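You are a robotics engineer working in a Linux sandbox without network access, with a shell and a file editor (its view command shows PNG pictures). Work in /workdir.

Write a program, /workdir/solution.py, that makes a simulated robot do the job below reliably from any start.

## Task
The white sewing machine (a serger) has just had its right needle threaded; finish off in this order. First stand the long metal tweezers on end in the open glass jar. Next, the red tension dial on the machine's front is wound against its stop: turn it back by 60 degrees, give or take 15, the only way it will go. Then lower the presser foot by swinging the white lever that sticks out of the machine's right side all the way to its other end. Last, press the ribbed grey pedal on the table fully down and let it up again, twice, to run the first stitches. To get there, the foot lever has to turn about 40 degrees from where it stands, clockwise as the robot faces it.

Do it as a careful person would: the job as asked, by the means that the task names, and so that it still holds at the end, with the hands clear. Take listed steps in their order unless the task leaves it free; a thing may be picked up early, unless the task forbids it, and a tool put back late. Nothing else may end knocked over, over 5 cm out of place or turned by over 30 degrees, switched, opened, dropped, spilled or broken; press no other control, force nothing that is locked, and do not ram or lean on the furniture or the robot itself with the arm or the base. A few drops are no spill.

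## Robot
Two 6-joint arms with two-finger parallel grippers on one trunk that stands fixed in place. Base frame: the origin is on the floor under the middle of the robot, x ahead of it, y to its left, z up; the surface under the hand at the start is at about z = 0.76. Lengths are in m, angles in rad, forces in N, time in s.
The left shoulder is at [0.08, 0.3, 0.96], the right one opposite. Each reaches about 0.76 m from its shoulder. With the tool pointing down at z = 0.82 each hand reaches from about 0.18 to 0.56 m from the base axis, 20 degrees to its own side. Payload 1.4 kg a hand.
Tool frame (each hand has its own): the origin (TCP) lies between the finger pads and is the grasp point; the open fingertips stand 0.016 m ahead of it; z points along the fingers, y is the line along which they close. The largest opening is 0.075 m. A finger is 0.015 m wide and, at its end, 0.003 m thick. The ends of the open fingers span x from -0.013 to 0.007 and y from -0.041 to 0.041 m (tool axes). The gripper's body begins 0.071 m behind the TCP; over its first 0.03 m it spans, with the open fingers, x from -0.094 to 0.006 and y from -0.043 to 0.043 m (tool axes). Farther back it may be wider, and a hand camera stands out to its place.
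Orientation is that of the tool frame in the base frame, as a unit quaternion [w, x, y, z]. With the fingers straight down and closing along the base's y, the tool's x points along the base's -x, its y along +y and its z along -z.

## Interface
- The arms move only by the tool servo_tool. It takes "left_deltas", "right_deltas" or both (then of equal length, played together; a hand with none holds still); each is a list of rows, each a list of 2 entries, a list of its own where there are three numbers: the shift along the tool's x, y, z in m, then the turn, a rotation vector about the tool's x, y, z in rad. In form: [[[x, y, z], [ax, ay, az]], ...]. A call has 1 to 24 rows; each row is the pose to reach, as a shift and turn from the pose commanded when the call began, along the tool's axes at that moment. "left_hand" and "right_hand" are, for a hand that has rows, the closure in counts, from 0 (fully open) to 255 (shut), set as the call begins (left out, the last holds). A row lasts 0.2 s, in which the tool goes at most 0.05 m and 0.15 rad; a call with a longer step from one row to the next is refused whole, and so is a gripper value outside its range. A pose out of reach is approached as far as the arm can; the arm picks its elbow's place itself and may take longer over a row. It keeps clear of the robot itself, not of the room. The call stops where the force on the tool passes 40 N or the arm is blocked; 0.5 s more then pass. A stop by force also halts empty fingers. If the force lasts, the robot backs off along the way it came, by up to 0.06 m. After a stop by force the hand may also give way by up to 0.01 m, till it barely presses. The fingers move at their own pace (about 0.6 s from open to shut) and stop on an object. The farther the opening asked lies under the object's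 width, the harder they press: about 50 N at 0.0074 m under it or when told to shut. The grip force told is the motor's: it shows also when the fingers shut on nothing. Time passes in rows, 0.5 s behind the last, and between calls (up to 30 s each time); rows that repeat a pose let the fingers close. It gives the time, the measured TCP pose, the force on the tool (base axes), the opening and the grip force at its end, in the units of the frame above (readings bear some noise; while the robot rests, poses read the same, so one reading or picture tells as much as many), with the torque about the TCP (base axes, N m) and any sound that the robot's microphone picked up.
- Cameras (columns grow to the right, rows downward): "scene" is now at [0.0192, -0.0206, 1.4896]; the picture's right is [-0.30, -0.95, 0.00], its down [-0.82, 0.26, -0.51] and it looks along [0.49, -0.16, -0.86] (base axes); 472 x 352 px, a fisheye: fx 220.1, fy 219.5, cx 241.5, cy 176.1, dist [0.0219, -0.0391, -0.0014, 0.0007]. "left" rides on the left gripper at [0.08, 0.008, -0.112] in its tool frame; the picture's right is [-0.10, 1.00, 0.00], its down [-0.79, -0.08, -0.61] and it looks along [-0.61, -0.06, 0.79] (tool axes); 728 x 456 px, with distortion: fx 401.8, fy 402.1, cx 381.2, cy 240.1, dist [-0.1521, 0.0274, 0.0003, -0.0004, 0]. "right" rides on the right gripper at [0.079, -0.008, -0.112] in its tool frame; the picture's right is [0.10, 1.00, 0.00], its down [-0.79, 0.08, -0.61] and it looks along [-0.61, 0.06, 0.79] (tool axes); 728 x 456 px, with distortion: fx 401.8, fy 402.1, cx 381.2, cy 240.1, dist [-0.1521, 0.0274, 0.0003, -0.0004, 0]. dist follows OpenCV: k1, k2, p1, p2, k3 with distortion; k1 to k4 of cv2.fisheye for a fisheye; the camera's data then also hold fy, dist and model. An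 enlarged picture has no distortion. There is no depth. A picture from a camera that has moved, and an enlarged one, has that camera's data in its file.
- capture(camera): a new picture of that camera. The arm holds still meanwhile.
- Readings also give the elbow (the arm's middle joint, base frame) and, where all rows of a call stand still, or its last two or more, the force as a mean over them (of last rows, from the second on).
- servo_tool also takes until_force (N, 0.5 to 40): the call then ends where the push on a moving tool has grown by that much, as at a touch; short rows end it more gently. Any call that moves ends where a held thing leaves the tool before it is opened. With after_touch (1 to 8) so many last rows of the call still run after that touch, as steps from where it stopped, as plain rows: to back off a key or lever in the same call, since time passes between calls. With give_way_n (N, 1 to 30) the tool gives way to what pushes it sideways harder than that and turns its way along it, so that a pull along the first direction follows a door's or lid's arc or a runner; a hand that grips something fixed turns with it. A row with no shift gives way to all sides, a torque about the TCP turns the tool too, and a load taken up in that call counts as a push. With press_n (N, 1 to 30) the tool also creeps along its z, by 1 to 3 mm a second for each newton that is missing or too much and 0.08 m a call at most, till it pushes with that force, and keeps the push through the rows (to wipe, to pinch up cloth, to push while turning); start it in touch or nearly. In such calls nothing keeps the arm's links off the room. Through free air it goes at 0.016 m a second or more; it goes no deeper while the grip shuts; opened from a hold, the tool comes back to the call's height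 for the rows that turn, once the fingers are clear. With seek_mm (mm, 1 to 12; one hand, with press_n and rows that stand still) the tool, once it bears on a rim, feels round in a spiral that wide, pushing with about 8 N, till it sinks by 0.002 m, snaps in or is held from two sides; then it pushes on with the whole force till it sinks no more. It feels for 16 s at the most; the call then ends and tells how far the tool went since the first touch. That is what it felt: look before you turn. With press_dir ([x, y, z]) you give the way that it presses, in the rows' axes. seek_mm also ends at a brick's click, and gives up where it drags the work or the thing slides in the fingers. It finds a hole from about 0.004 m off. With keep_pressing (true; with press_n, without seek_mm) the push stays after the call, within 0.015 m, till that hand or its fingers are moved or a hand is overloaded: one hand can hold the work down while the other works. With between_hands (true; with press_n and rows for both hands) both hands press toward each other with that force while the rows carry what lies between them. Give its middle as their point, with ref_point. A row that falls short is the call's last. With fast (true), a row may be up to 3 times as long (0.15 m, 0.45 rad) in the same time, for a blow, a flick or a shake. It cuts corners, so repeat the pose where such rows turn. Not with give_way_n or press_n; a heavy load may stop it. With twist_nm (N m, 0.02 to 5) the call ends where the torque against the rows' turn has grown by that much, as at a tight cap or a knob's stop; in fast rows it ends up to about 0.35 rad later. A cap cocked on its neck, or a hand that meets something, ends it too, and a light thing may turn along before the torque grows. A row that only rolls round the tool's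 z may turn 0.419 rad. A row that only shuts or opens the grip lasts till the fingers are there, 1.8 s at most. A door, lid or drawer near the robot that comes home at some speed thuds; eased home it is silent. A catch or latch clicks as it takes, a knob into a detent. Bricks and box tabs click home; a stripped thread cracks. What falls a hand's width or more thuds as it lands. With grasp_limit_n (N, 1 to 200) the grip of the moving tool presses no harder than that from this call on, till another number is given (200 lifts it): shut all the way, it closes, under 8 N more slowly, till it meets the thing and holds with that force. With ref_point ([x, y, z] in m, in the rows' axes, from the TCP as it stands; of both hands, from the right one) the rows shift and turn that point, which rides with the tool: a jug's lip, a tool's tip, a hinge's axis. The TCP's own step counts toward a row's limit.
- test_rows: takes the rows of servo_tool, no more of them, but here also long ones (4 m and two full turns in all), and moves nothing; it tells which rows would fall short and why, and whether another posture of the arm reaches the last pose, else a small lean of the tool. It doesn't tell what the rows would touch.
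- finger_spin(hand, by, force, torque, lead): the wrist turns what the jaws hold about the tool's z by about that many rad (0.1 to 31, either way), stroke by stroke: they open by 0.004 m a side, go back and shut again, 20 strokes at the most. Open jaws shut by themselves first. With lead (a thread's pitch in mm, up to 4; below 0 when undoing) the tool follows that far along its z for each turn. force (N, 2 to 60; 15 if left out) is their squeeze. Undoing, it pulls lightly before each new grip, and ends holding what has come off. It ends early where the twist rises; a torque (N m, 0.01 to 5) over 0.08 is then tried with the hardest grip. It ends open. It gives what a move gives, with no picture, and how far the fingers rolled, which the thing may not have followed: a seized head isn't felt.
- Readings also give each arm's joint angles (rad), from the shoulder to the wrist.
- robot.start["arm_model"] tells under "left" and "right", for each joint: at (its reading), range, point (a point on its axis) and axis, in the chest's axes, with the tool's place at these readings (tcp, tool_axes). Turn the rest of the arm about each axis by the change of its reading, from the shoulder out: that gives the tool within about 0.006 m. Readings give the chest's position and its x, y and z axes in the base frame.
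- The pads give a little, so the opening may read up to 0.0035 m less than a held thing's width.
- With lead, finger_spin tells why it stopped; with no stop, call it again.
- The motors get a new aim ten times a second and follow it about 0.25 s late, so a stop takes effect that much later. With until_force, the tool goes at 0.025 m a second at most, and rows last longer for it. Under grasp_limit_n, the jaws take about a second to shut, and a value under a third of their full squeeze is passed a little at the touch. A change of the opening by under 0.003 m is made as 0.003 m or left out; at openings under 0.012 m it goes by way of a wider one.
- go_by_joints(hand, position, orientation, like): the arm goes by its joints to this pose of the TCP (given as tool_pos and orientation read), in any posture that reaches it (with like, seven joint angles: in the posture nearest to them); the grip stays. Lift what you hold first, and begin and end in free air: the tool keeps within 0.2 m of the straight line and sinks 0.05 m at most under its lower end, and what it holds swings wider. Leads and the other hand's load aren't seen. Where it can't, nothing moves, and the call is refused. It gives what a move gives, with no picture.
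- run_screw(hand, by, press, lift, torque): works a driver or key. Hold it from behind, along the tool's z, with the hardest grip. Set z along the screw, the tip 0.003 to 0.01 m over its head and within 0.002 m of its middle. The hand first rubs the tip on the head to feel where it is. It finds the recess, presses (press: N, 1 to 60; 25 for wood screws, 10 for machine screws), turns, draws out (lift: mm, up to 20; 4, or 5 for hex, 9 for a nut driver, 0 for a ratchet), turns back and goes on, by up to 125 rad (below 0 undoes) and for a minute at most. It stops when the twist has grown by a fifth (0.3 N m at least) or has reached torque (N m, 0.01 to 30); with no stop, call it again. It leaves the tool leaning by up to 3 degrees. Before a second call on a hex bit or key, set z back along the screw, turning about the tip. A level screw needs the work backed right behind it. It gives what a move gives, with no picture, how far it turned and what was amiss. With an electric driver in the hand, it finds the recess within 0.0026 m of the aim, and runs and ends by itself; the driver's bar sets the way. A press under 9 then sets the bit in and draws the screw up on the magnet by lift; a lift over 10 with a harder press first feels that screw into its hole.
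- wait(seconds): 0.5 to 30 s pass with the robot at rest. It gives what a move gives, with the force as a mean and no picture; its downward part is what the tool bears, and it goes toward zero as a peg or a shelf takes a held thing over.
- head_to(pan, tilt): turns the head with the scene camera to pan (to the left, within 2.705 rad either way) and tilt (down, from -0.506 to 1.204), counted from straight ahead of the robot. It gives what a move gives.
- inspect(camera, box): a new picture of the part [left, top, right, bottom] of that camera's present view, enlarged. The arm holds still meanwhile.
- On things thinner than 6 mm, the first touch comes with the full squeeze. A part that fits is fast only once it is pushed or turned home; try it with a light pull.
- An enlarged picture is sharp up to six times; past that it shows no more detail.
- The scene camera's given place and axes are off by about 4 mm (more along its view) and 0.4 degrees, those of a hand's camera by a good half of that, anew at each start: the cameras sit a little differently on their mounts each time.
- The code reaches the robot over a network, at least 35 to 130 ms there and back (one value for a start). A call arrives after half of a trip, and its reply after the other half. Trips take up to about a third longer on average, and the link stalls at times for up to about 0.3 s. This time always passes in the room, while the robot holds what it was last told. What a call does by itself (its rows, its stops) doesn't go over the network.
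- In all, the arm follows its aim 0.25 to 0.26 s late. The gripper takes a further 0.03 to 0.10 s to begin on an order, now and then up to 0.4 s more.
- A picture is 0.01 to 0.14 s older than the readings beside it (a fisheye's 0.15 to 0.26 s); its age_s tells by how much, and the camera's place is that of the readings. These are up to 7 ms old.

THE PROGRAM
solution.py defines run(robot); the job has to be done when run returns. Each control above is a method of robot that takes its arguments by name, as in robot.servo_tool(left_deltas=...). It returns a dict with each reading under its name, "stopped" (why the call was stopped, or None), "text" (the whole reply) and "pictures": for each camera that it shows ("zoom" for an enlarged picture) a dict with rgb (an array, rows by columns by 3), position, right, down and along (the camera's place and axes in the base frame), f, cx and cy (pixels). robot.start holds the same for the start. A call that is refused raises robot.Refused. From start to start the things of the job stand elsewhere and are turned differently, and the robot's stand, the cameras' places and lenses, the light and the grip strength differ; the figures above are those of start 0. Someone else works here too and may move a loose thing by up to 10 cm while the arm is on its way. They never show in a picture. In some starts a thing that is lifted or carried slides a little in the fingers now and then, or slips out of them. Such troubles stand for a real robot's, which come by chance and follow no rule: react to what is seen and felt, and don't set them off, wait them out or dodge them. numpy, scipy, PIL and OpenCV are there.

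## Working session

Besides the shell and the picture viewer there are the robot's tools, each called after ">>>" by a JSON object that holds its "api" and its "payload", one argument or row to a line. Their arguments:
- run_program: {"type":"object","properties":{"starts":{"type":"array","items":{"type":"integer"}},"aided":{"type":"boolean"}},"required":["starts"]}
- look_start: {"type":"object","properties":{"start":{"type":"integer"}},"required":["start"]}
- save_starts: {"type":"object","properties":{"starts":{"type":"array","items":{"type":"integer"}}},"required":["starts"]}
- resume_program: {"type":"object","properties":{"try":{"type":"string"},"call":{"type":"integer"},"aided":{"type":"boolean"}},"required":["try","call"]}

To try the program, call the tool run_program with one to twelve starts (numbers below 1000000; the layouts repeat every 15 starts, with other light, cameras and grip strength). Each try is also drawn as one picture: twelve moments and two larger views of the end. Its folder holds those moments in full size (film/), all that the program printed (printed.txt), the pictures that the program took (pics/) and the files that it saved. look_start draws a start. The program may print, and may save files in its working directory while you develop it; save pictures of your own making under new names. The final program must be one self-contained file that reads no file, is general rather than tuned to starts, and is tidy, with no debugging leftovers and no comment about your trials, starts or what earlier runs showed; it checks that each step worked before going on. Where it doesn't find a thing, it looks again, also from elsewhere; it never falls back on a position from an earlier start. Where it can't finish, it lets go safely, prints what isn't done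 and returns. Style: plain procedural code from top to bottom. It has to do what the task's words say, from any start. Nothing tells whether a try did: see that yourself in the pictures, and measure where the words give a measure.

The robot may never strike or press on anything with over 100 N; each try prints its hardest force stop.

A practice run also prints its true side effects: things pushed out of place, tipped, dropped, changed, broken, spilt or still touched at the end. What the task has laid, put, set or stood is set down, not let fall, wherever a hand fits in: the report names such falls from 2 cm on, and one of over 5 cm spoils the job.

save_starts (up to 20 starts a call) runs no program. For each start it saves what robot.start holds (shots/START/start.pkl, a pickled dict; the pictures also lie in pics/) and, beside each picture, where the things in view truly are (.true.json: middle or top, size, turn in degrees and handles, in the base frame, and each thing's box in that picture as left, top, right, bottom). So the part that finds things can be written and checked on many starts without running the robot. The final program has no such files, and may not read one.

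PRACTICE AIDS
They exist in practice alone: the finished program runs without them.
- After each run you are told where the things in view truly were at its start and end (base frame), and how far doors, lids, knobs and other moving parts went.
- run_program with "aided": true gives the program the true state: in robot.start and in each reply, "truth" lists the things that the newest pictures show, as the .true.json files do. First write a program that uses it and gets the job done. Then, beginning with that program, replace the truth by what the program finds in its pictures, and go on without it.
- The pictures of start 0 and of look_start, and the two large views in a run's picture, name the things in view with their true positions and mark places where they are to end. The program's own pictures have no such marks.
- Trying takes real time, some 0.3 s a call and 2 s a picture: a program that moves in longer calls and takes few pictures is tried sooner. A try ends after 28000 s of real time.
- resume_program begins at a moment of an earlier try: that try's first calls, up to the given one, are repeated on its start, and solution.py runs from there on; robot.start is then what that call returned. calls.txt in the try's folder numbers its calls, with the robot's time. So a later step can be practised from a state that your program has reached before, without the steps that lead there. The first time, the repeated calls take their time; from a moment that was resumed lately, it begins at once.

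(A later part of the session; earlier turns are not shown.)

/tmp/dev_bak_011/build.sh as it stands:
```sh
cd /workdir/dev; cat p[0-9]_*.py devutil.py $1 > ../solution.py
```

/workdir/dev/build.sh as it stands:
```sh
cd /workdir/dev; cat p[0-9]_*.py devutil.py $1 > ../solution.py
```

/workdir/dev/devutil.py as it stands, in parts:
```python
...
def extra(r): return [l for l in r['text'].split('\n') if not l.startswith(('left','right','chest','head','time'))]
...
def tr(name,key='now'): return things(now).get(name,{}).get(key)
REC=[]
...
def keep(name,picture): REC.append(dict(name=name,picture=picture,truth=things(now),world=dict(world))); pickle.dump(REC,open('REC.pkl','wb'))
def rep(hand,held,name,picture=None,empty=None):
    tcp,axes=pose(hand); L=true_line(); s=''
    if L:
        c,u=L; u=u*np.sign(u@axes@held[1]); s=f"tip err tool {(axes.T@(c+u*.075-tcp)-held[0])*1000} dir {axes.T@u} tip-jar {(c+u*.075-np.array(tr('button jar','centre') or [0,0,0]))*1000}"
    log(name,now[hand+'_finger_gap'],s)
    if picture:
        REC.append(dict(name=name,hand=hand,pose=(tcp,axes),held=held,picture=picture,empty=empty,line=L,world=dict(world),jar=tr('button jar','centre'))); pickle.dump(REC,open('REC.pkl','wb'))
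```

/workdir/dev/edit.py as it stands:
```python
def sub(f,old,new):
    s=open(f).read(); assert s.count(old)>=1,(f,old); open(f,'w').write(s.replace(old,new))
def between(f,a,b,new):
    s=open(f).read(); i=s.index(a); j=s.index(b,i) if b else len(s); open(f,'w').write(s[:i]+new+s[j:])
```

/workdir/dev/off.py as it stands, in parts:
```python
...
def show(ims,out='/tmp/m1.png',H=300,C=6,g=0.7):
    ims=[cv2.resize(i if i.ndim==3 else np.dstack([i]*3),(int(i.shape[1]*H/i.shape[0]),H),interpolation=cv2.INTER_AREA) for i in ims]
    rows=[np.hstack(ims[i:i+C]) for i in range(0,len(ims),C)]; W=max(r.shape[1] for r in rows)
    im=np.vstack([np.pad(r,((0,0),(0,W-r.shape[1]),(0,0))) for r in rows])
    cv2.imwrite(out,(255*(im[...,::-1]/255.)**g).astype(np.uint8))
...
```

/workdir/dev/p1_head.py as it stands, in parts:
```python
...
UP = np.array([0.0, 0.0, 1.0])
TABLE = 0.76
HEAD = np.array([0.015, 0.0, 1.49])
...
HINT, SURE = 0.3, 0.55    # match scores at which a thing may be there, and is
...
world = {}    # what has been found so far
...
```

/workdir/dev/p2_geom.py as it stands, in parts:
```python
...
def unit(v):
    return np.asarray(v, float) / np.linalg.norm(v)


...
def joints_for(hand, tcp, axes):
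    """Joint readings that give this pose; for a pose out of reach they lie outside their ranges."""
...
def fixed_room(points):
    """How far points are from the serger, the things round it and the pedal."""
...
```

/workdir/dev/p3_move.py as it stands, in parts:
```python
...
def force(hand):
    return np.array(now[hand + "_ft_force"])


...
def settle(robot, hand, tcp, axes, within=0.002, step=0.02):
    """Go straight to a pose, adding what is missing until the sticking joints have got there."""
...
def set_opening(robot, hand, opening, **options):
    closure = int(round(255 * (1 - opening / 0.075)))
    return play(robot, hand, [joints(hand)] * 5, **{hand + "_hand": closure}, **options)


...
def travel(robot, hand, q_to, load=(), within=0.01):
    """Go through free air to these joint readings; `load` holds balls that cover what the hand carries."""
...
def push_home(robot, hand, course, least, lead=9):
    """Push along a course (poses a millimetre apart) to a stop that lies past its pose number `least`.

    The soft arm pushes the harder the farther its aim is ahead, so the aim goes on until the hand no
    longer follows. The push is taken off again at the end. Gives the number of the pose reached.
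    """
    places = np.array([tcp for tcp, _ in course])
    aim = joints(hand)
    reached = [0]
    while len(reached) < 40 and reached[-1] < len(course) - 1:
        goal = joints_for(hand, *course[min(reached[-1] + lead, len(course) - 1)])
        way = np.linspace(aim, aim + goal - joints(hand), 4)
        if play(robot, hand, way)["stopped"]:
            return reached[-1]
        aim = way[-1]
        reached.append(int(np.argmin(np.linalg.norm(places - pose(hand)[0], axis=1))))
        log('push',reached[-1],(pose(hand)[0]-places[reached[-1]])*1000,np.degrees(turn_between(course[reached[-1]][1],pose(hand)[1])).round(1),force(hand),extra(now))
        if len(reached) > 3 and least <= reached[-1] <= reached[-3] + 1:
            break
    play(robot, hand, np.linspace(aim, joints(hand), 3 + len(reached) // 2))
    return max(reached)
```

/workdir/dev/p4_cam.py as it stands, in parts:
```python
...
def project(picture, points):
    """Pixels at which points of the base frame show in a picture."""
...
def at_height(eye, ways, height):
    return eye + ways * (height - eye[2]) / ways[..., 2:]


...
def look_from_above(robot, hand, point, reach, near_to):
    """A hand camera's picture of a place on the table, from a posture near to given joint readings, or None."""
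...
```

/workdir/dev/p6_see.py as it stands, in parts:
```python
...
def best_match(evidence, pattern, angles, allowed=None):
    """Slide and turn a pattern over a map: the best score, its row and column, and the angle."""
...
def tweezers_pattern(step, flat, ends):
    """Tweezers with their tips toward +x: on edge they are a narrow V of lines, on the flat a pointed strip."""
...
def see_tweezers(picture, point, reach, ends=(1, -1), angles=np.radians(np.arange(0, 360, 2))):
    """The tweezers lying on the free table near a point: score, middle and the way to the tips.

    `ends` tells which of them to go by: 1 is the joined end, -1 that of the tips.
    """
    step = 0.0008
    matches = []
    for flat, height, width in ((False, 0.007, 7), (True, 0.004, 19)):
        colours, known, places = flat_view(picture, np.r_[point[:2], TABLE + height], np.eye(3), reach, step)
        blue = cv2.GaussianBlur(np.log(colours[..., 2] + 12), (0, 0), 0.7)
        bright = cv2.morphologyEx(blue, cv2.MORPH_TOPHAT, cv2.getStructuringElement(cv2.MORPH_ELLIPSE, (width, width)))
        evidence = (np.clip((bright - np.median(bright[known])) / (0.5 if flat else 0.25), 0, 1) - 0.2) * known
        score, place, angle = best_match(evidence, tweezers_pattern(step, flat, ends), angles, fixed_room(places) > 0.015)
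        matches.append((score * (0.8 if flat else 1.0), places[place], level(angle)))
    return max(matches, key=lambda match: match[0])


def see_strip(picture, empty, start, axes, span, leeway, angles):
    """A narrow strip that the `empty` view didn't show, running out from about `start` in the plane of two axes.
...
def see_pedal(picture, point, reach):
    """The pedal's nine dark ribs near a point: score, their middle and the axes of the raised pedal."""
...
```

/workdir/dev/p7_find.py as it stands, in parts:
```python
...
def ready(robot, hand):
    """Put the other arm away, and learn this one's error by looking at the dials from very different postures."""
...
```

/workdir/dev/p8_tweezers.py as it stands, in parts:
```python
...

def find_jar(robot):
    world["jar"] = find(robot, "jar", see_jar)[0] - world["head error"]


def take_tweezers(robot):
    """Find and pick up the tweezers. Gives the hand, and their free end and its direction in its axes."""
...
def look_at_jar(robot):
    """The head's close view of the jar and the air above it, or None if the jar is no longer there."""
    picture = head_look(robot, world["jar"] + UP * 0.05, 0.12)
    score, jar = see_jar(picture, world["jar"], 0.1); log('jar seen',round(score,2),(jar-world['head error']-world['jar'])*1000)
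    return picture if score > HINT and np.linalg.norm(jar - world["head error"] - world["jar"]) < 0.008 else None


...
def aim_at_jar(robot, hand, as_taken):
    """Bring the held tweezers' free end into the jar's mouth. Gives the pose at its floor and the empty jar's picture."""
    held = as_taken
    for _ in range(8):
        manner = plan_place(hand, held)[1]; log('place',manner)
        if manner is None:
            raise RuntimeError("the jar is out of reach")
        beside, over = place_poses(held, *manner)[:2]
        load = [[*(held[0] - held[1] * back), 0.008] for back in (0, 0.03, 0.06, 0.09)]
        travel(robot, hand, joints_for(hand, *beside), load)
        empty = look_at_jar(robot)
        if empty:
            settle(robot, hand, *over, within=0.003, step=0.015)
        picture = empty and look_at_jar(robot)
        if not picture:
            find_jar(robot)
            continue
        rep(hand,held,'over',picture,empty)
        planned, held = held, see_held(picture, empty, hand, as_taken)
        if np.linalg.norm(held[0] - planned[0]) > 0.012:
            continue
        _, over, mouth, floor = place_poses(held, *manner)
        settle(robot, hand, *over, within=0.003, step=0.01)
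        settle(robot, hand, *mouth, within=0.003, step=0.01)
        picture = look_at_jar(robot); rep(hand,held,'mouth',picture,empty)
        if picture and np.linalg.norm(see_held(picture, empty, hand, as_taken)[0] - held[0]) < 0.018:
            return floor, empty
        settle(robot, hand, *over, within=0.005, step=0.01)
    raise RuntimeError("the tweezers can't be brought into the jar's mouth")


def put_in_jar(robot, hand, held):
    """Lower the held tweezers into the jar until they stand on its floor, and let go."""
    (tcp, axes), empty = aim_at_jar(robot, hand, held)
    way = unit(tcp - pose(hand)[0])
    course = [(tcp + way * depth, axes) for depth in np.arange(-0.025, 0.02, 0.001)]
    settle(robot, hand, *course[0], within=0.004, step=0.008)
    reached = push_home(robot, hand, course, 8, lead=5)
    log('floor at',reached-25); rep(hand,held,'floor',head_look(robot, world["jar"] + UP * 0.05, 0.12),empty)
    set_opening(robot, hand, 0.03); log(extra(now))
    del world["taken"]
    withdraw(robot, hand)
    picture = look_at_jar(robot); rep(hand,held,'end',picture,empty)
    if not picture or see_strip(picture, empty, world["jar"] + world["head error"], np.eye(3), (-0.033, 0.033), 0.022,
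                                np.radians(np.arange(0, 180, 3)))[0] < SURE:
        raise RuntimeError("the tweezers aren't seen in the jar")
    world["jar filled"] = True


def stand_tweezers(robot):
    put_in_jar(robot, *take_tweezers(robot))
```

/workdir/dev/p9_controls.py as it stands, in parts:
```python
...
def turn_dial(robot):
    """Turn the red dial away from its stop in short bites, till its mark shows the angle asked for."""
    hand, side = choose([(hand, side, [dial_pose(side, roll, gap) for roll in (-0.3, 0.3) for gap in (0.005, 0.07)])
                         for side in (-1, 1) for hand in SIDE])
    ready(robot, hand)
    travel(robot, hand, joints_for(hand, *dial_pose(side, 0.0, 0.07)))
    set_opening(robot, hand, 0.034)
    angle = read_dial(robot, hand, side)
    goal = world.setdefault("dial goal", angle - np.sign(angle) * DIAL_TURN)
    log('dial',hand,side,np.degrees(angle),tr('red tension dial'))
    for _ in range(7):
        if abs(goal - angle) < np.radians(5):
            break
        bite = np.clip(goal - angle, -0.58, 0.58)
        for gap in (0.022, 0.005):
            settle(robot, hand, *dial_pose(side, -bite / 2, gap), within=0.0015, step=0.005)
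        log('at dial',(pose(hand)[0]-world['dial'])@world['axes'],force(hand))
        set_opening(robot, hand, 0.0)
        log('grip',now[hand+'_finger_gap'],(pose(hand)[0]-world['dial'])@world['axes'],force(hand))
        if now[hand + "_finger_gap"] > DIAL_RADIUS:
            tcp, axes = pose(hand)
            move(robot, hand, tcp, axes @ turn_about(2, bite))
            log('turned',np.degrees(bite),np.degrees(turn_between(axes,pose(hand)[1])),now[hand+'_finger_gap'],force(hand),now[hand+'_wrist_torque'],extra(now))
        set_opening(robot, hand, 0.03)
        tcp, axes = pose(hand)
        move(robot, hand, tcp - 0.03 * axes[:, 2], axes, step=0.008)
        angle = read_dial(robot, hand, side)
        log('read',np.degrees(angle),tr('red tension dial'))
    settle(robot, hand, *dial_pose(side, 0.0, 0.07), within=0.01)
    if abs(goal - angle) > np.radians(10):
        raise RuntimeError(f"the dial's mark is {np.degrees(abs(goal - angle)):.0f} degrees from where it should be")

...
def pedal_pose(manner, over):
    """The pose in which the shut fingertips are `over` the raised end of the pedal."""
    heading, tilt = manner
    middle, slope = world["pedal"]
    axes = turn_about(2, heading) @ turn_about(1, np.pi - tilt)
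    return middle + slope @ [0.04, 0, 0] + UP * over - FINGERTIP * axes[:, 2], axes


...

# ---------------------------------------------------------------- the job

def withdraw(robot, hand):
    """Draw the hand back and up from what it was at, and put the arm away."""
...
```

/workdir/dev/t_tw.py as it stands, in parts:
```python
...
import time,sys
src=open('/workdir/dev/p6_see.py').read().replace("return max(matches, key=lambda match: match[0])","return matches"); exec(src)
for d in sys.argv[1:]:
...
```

View /tmp/m1.png

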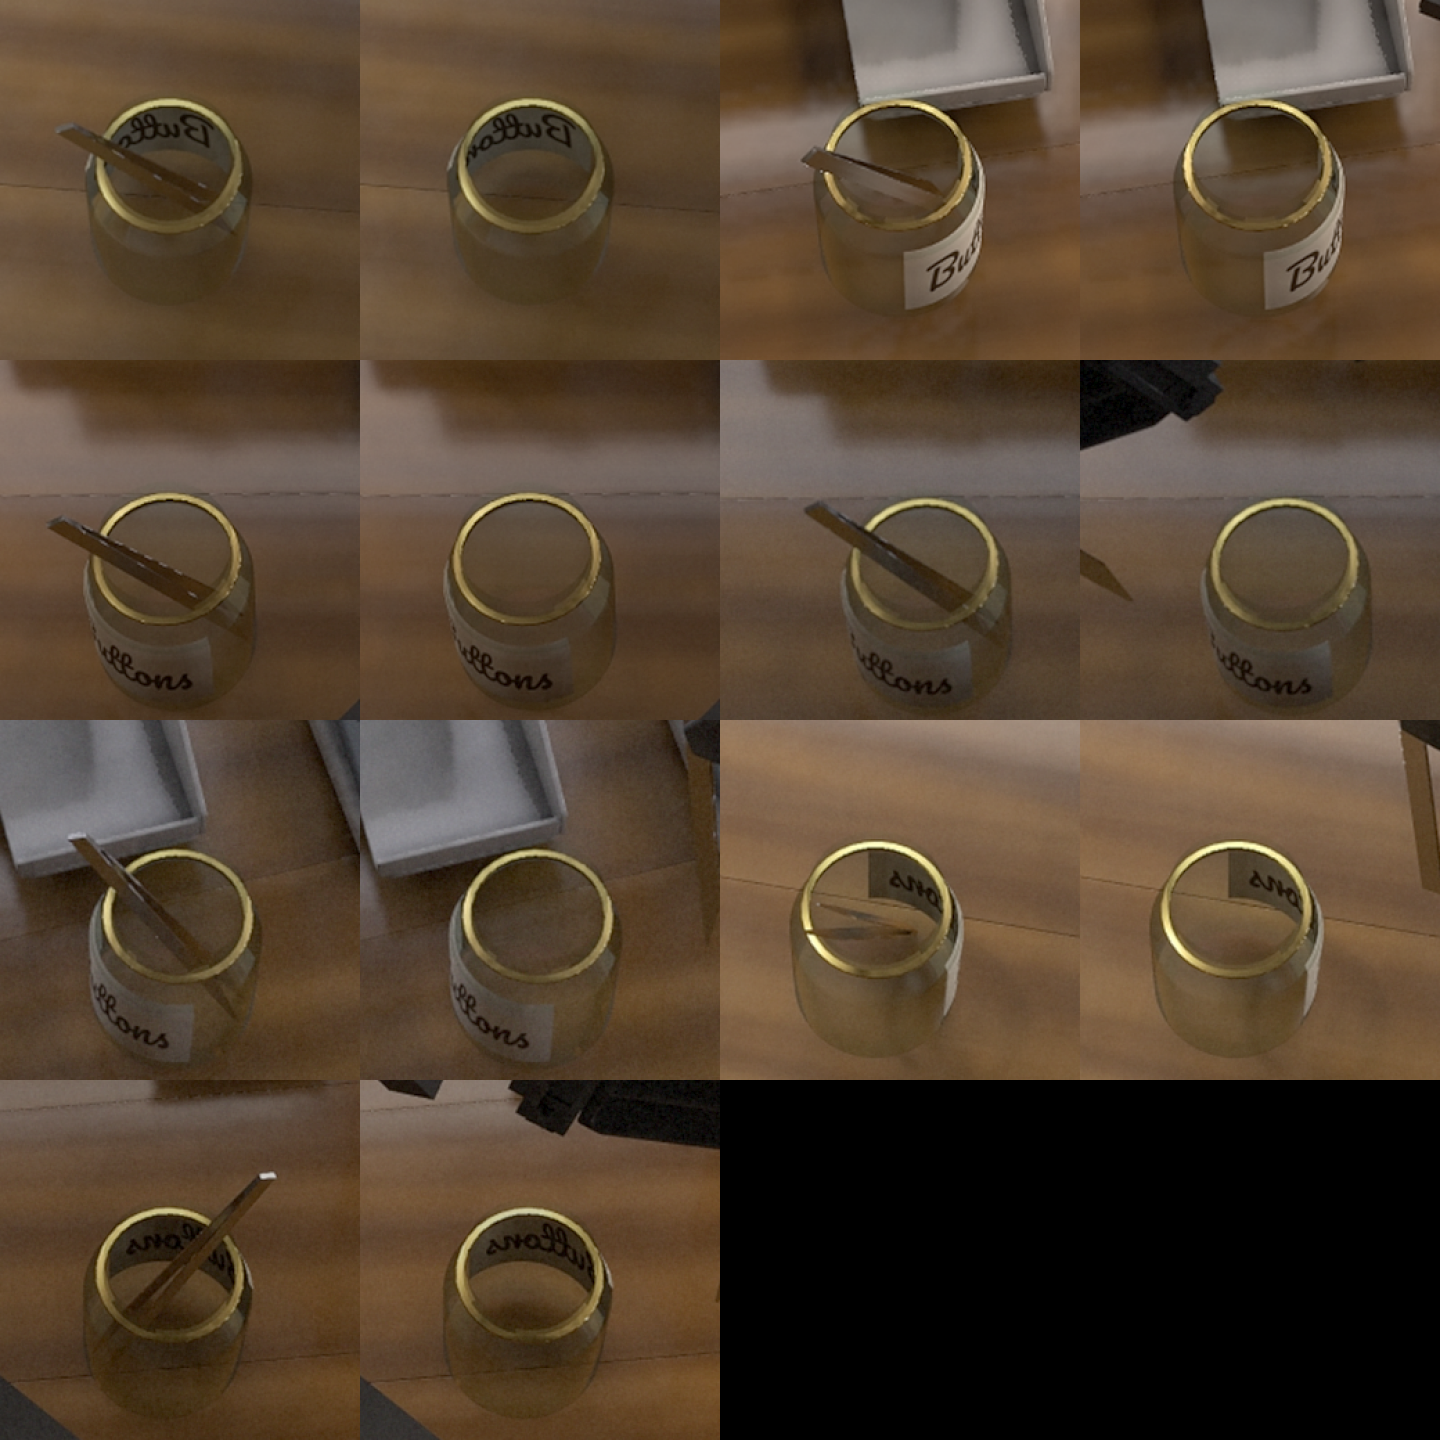

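```bash
cd /workdir; cat > /tmp/a.py <<'E'
exec(open('/workdir/dev/off.py').read())
def log(*a): pass
for r in sorted(glob.glob('/workdir/runs/01[24]_start*')):
    R=pickle.load(open(r+'/REC.pkl','rb'))
    for e in R:
        if e['name']=='end':
            p=e['picture']; w=e['world']; c=w['jar']+w['head error']
            out=[]
            for sp in (0.033,0.016,0.01):
                f=lambda c:see_strip(p,e['empty'],c,np.eye(3),(-sp,sp),0.022,np.radians(np.arange(0,180,6)))[0]
                u=unit(np.r_[(HEAD-c)[:2],0]); v=np.cross(UP,u)
                out.append(f"{f(c):.2f} neg "+' '.join(f"{f(c+d):.2f}" for d in (u*0.06,u*.055+v*.055,u*.055-v*.055)))
            print(r[-12:],' | '.join(out))
E
python3 /tmp/a.py
```

```text
/012_start18 0.75 neg 0.22 0.23 0.11 | 0.88 neg 0.30 0.29 0.17 | 0.89 neg 0.34 0.32 0.17
/012_start24 0.84 neg 0.65 0.19 0.04 | 0.93 neg 0.70 0.19 0.05 | 0.93 neg 0.77 0.15 0.07
s/012_start4 0.98 neg 0.45 0.40 0.06 | 1.00 neg 0.75 0.34 0.03 | 1.00 neg 0.94 0.51 0.05
/014_start19 0.98 neg 0.50 0.47 0.34 | 1.00 neg 0.72 0.59 0.23 | 1.00 neg 0.86 0.51 0.12
/014_start20 0.92 neg 0.56 0.25 0.09 | 0.99 neg 0.66 0.19 0.11 | 1.00 neg 0.84 0.16 0.07
/014_start21 0.49 neg 0.76 0.20 0.11 | 0.89 neg 0.76 0.22 0.04 | 0.99 neg 0.77 0.35 0.07
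/014_start43 0.88 neg 0.35 0.21 0.30 | 0.91 neg 0.35 0.05 0.29 | 0.97 neg 0.36 0.08 0.34
```

```bash
cd /workdir; cat > /tmp/a.py <<'E'
exec(open('/workdir/dev/off.py').read())
def log(*a): pass
ims=[]
for r in sorted(glob.glob('/workdir/runs/014_start*')):
    R=pickle.load(open(r+'/REC.pkl','rb'))
    for e in R:
        if e['name']=='pedal':
            p=e['picture']; world.update(e['world'])
            s,m,a=see_pedal(p,world['pedal'][0],0.1); print(r,s,m-world['pedal'][0])
            im=p['rgb'].copy(); 
            for q,col in ((m,(255,0,0)),(world['pedal'][0],(0,255,0))): cv2.circle(im,tuple(project(p,q).astype(int)),5,col,2)
            ims.append(im); break
show(ims,H=400,C=2)
E
python3 /tmp/a.py; sed -i 's/(-0.033, 0.033), 0.022,/(-0.014, 0.014), 0.018,/' dev/p8_tweezers.py
```

```text
/workdir/runs/014_start19 0.5283723473548889 [ 0.003 -0.007  0.   ]
/workdir/runs/014_start20 0.8770920038223267 [ 0.006 -0.001  0.   ]
/workdir/runs/014_start43 0.39048245549201965 [0.027 0.01  0.   ]
```

View /tmp/m1.png

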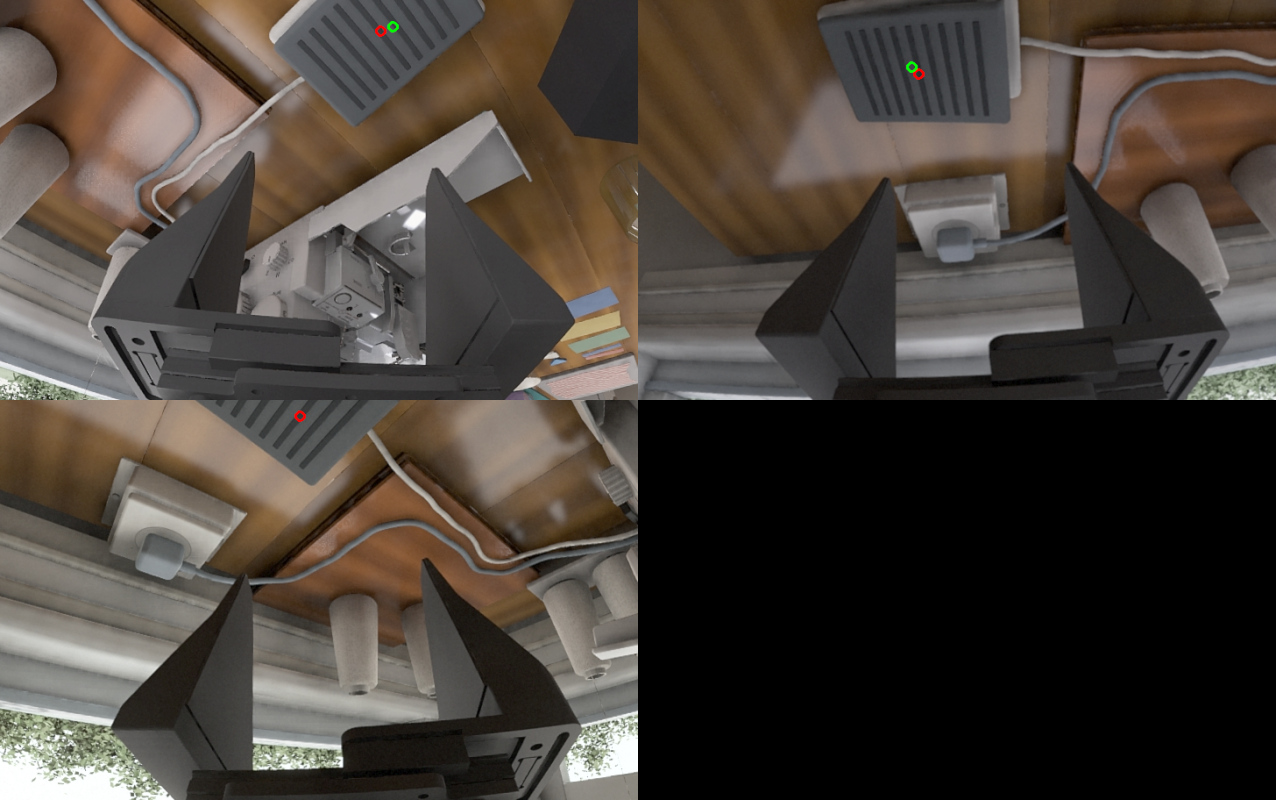

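```bash
cd /workdir/dev; cat e7.py e8.py; cat > /tmp/ed.py <<'E'
import sys; sys.path.insert(0,'/workdir/dev')
from edit import *
sub('p3_move.py','''        if len(reached) > 3 and least <= reached[-1] <= reached[-3] + 1:
''','''        if np.linalg.norm(force(hand)) > 32 or (len(reached) > 3 and least <= reached[-1] <= reached[-3] + 1):
''')
between('p9_controls.py','''    ready(robot, hand)
    travel(robot, hand, joints_for(hand, *pedal_pose(manner, 0.1)))''','''

# ---------------------------------------------------------------- the job''','''    ready(robot, hand)
    set_opening(robot, hand, 0.075)
    picture = look_from_above(robot, hand, world["pedal"][0], 0.09, joints_for(hand, *pedal_pose(manner, 0.1)))
    if picture:
        score, *pedal = see_pedal(picture, world["pedal"][0], 0.1); log('pedal by hand',round(score,2),pedal[0],world['pedal'][0],tr('pedal','centre')); keep('pedal',picture)
        if score < HINT or np.linalg.norm(pedal[0] - world["pedal"][0]) > 0.04:
            raise RuntimeError("the pedal isn't where it was")
        world["pedal"] = pedal
    set_opening(robot, hand, 0.0)
    travel(robot, hand, joints_for(hand, *pedal_pose(manner, 0.1)))
    overs = np.arange(0.02, -0.047, -0.001)
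    while world.setdefault("presses", 0) < 2:
        settle(robot, hand, *pedal_pose(manner, overs[0]), within=0.003, step=0.015)
        over = overs[push_home(robot, hand, [pedal_pose(manner, over) for over in overs], np.sum(overs > -0.012))]
        log('pedal at',over)
        settle(robot, hand, *pedal_pose(manner, 0.05), within=0.008, step=0.01)
        if not -0.043 < over < -0.012:
            raise RuntimeError("the fingers didn't come to rest on the pedal at its stop")
        world["presses"] += 1
''')
sub('p8_tweezers.py','''Gives the pose at its floor and the empty jar's picture."""''','''Gives the hand's pose for the jar's floor."""''')
sub('p8_tweezers.py','''            return floor, empty
''','''            return floor
''')
sub('p8_tweezers.py','''        if empty:
            settle''','''        if empty:
            world["empty jar"] = empty
            settle''')
sub('p8_tweezers.py','''    (tcp, axes), empty = aim_at_jar''','''    tcp, axes = aim_at_jar''')
between('p8_tweezers.py','''    reached = push_home(robot, hand, course, 8, lead=5)''',None,'''    reached = push_home(robot, hand, course, 8, lead=5)
    log('floor at',reached-25); rep(hand,held,'floor')
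    set_opening(robot, hand, 0.03); log(extra(now))
    del world["taken"]
    withdraw(robot, hand)


def seen_in_jar(robot):
    """Whether the jar's mouth shows a strip that it didn't show while it was empty."""
    picture = "empty jar" in world and look_at_jar(robot)
    if picture: keep('end',picture)
    return bool(picture) and see_strip(picture, world["empty jar"], world["jar"] + world["head error"], np.eye(3),
                                       (-0.014, 0.014), 0.018, np.radians(np.arange(0, 180, 6)))[0] > SURE


def stand_tweezers(robot):
    if not seen_in_jar(robot):
        put_in_jar(robot, *take_tweezers(robot))
        if not seen_in_jar(robot):
            raise RuntimeError("the tweezers aren't seen in the jar")
    world["jar filled"] = True
''')
sub('p8_tweezers.py','''def find_jar(robot):
''','''def find_jar(robot):
    world.pop("empty jar", None)
''')
sub('p6_see.py','''        score, place, angle = best_match(evidence, tweezers_pattern(step, flat, ends), angles, fixed_room(places) > 0.015)
''','''        in_sight = at_height(picture["position"], places - picture["position"], TABLE + 0.04)
        free = np.minimum(fixed_room(places), fixed_room(in_sight)) > 0.015
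        score, place, angle = best_match(evidence, tweezers_pattern(step, flat, ends), angles, free)
''')
E
python3 /tmp/ed.py; cat t_tw.py; cat t_plan.py
```

```text
def run(robot):
    raise_arms(robot); find_machine(robot)
    world['pedal']=find(robot,'pedal',see_pedal)
    stand_tweezers(robot)
def run(robot):
    raise_arms(robot); find_machine(robot)
    world['pedal']=find(robot,'pedal',see_pedal)
    hand,held=take_tweezers(robot)
    manner=plan_place(hand,held)[1]
    tcp,axes=place_poses(held,*manner)[0]
    tcp=tcp-level(manner[0])*(0.12+manner[2])-UP*0.05
    travel(robot,hand,joints_for(hand,tcp,axes))
    set_opening(robot,hand,0.05); del world['taken']; log(extra(now)); rest(robot,hand)
    for place in table_places(0.2):
        p=head_look(robot,place,0.18); keep('tile',p)
        c=tr('tweezers','centre')
        if c: C=np.array(c)
    log('dropped',C,things(now).get('tweezers'),things(now).get('tweezer leg'))
    keep('head',head_look(robot,C,0.12))
    set_opening(robot,hand,0.075)
    for k in range(3):
        p=look_from_above(robot,hand,C,0.12,np.random.default_rng(k).uniform(JOINT_LOW,JOINT_HIGH))
        if p: keep('above',p)
exec(open('/workdir/dev/off.py').read())
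def log(*a): pass
import time,sys
src=open('/workdir/dev/p6_see.py').read().replace("return max(matches, key=lambda match: match[0])","return matches"); exec(src)
for d in sys.argv[1:]:
    for r in pickle.load(open(f'/workdir/runs/{d}/REC.pkl','rb')):
        if r['name'] not in('tile','head','above'): continue
        world.update(r['world']); P=r['picture']; T=r['truth']; t0=time.time()
        if P['rgb'].shape[0]==P['rgb'].shape[1] or 'tweezers' not in T: c=at_height(np.array(P['position']),np.array(P['along']),TABLE)
        else: c=np.array(T['tweezers']['centre'])
        out=f"{d} {r['name']}"
        for sc,m,u in see_tweezers(P,c,0.2 if r['name']=='tile' else 0.13):
            out+=f" | {sc:.2f} "
            e=(m-T['tweezers']['centre'])[:2]*1000 if 'tweezers' in T else np.array([999,999])
            out+=f"{e.round(0)} {(np.degrees(np.arctan2(u[1],u[0]))-T['tweezers']['yaw']+180)%360-180:.0f}" if np.linalg.norm(e)<40 else f"FALSE {((m-world['dial'])@world['axes'])[:2]}"
        print(out,round(time.time()-t0,1),flush=True)
exec(open('/workdir/dev/off.py').read()); exec(open('/workdir/dev/layouts.py').read())
def log(*a): print('   ',*a)
import time
for s,T in layouts().items():
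    init(s); set_truth(T); t0=time.time()
    j,u=true_tweezers(T); m=j+u*.075
    hand,grip=plan_pick(m,u,SIDE); poses,held=pick_poses(m,u,grip); w,man=plan_place(hand,held)
    tcp,axes=place_poses(held,*man)[1]
    print(s,hand,grip,round(w,2),np.degrees(man[:2]),man[2],'facing',round(abs(axes[:,1]@unit(HEAD-tcp)),2),'jar',((world['jar']-world['dial'])@world['axes'])[:2],'tw',((m-world['dial'])@world['axes'])[:2],round(time.time()-t0,1))
```

```bash
cd /workdir; python3 dev/t_tw.py 013_start17 013_start37 014_start19 014_start20 014_start21 014_start43 2>&1 | cut -c1-150; sh dev/build.sh e0.py; python3 -c "import ast;ast.parse(open('/workdir/solution.py').read())"
```

```text
013_start17 above | 0.87 [0. 2.] 2 | 0.38 [-2.  1.] -1 3.6
013_start17 tile | 0.19 FALSE [-0.483 -0.309] | 0.22 FALSE [-0.198 -0.35 ] 6.3
013_start17 tile | 0.73 [ 7. -3.] 0 | 0.41 [ 7. -2.] 178 6.0
013_start17 tile | 0.78 [ 8. -3.] 0 | 0.44 [ 7. -0.] 176 6.8
013_start17 tile | 0.26 FALSE [-0.464  0.106] | 0.24 FALSE [-0.463  0.1  ] 6.1
013_start17 tile | 0.22 FALSE [-0.167 -0.348] | 0.26 FALSE [-0.177 -0.319] 6.0
013_start17 tile | 0.51 [ 7. -1.] 0 | 0.33 [ 7. -1.] 178 6.0
013_start17 tile | 0.50 [ 7. -1.] 0 | 0.32 [ 6. -1.] 178 5.9
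013_start17 tile | 0.19 FALSE [-0.009  0.425] | 0.21 FALSE [0.016 0.378] 5.9
013_start17 head | 0.83 [ 7. -3.] -0 | 0.42 [ 6. -1.] 176 3.3
013_start17 above | 0.88 [-2.  3.] 2 | 0.46 [-1.  5.] -180 3.3
013_start17 above | 0.77 [-2.  3.] 2 | 0.40 [-2.  6.] -180 3.4
013_start17 above | 0.85 [-2.  8.] 1 | 0.40 [-2. 10.] -2 3.1
013_start37 above | 0.77 [-1. -2.] 0 | 0.41 [ 0. -2.] -179 3.2
013_start37 tile | 0.23 FALSE [-0.428 -0.239] | 0.25 FALSE [-0.397 -0.265] 5.9
013_start37 tile | 0.27 FALSE [-0.378  0.008] | 0.68 [ -2. -26.] -0 5.9
013_start37 tile | 0.31 [ 2. -1.] 10 | 0.78 [10. -1.] -180 6.1
013_start37 tile | 0.18 FALSE [-0.325  0.215] | 0.20 FALSE [-0.421  0.451] 5.8
013_start37 tile | 0.23 FALSE [-0.189 -0.31 ] | 0.25 FALSE [-0.175 -0.328] 5.8
013_start37 tile | 0.26 [-0. -6.] 10 | 0.76 [ 9. -5.] 180 5.9
013_start37 tile | 0.27 [ 2. -1.] 11 | 0.75 [11. -1.] 180 6.0
013_start37 tile | 0.17 FALSE [-0.122  0.468] | 0.16 FALSE [-0.187  0.271] 5.9
013_start37 head | 0.31 [ 2. -2.] 10 | 0.78 [ 9. -4.] 180 3.2
013_start37 above | 0.31 [-18.  14.] 10 | 0.80 [-5.  4.] -179 3.4
013_start37 above | 0.24 [ 2. -3.] 171 | 0.77 [-7. -4.] -2 3.2
013_start37 above | 0.28 [-1. -1.] 176 | 0.84 [-2.  6.] 0 3.3
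014_start19 above | 0.69 [3. 1.] 2 | 0.38 [3. 2.] -177 3.0
014_start20 above | 0.73 [-4.  2.] 2 | 0.35 FALSE [-0.461 -0.255] 3.2
014_start21 above | 0.89 [-2. -8.] -2 | 0.37 [-1. -8.] 178 3.0
014_start43 above | 0.77 [ 3. -6.] 0 | 0.33 [ 2. -3.] 3 3.1
```

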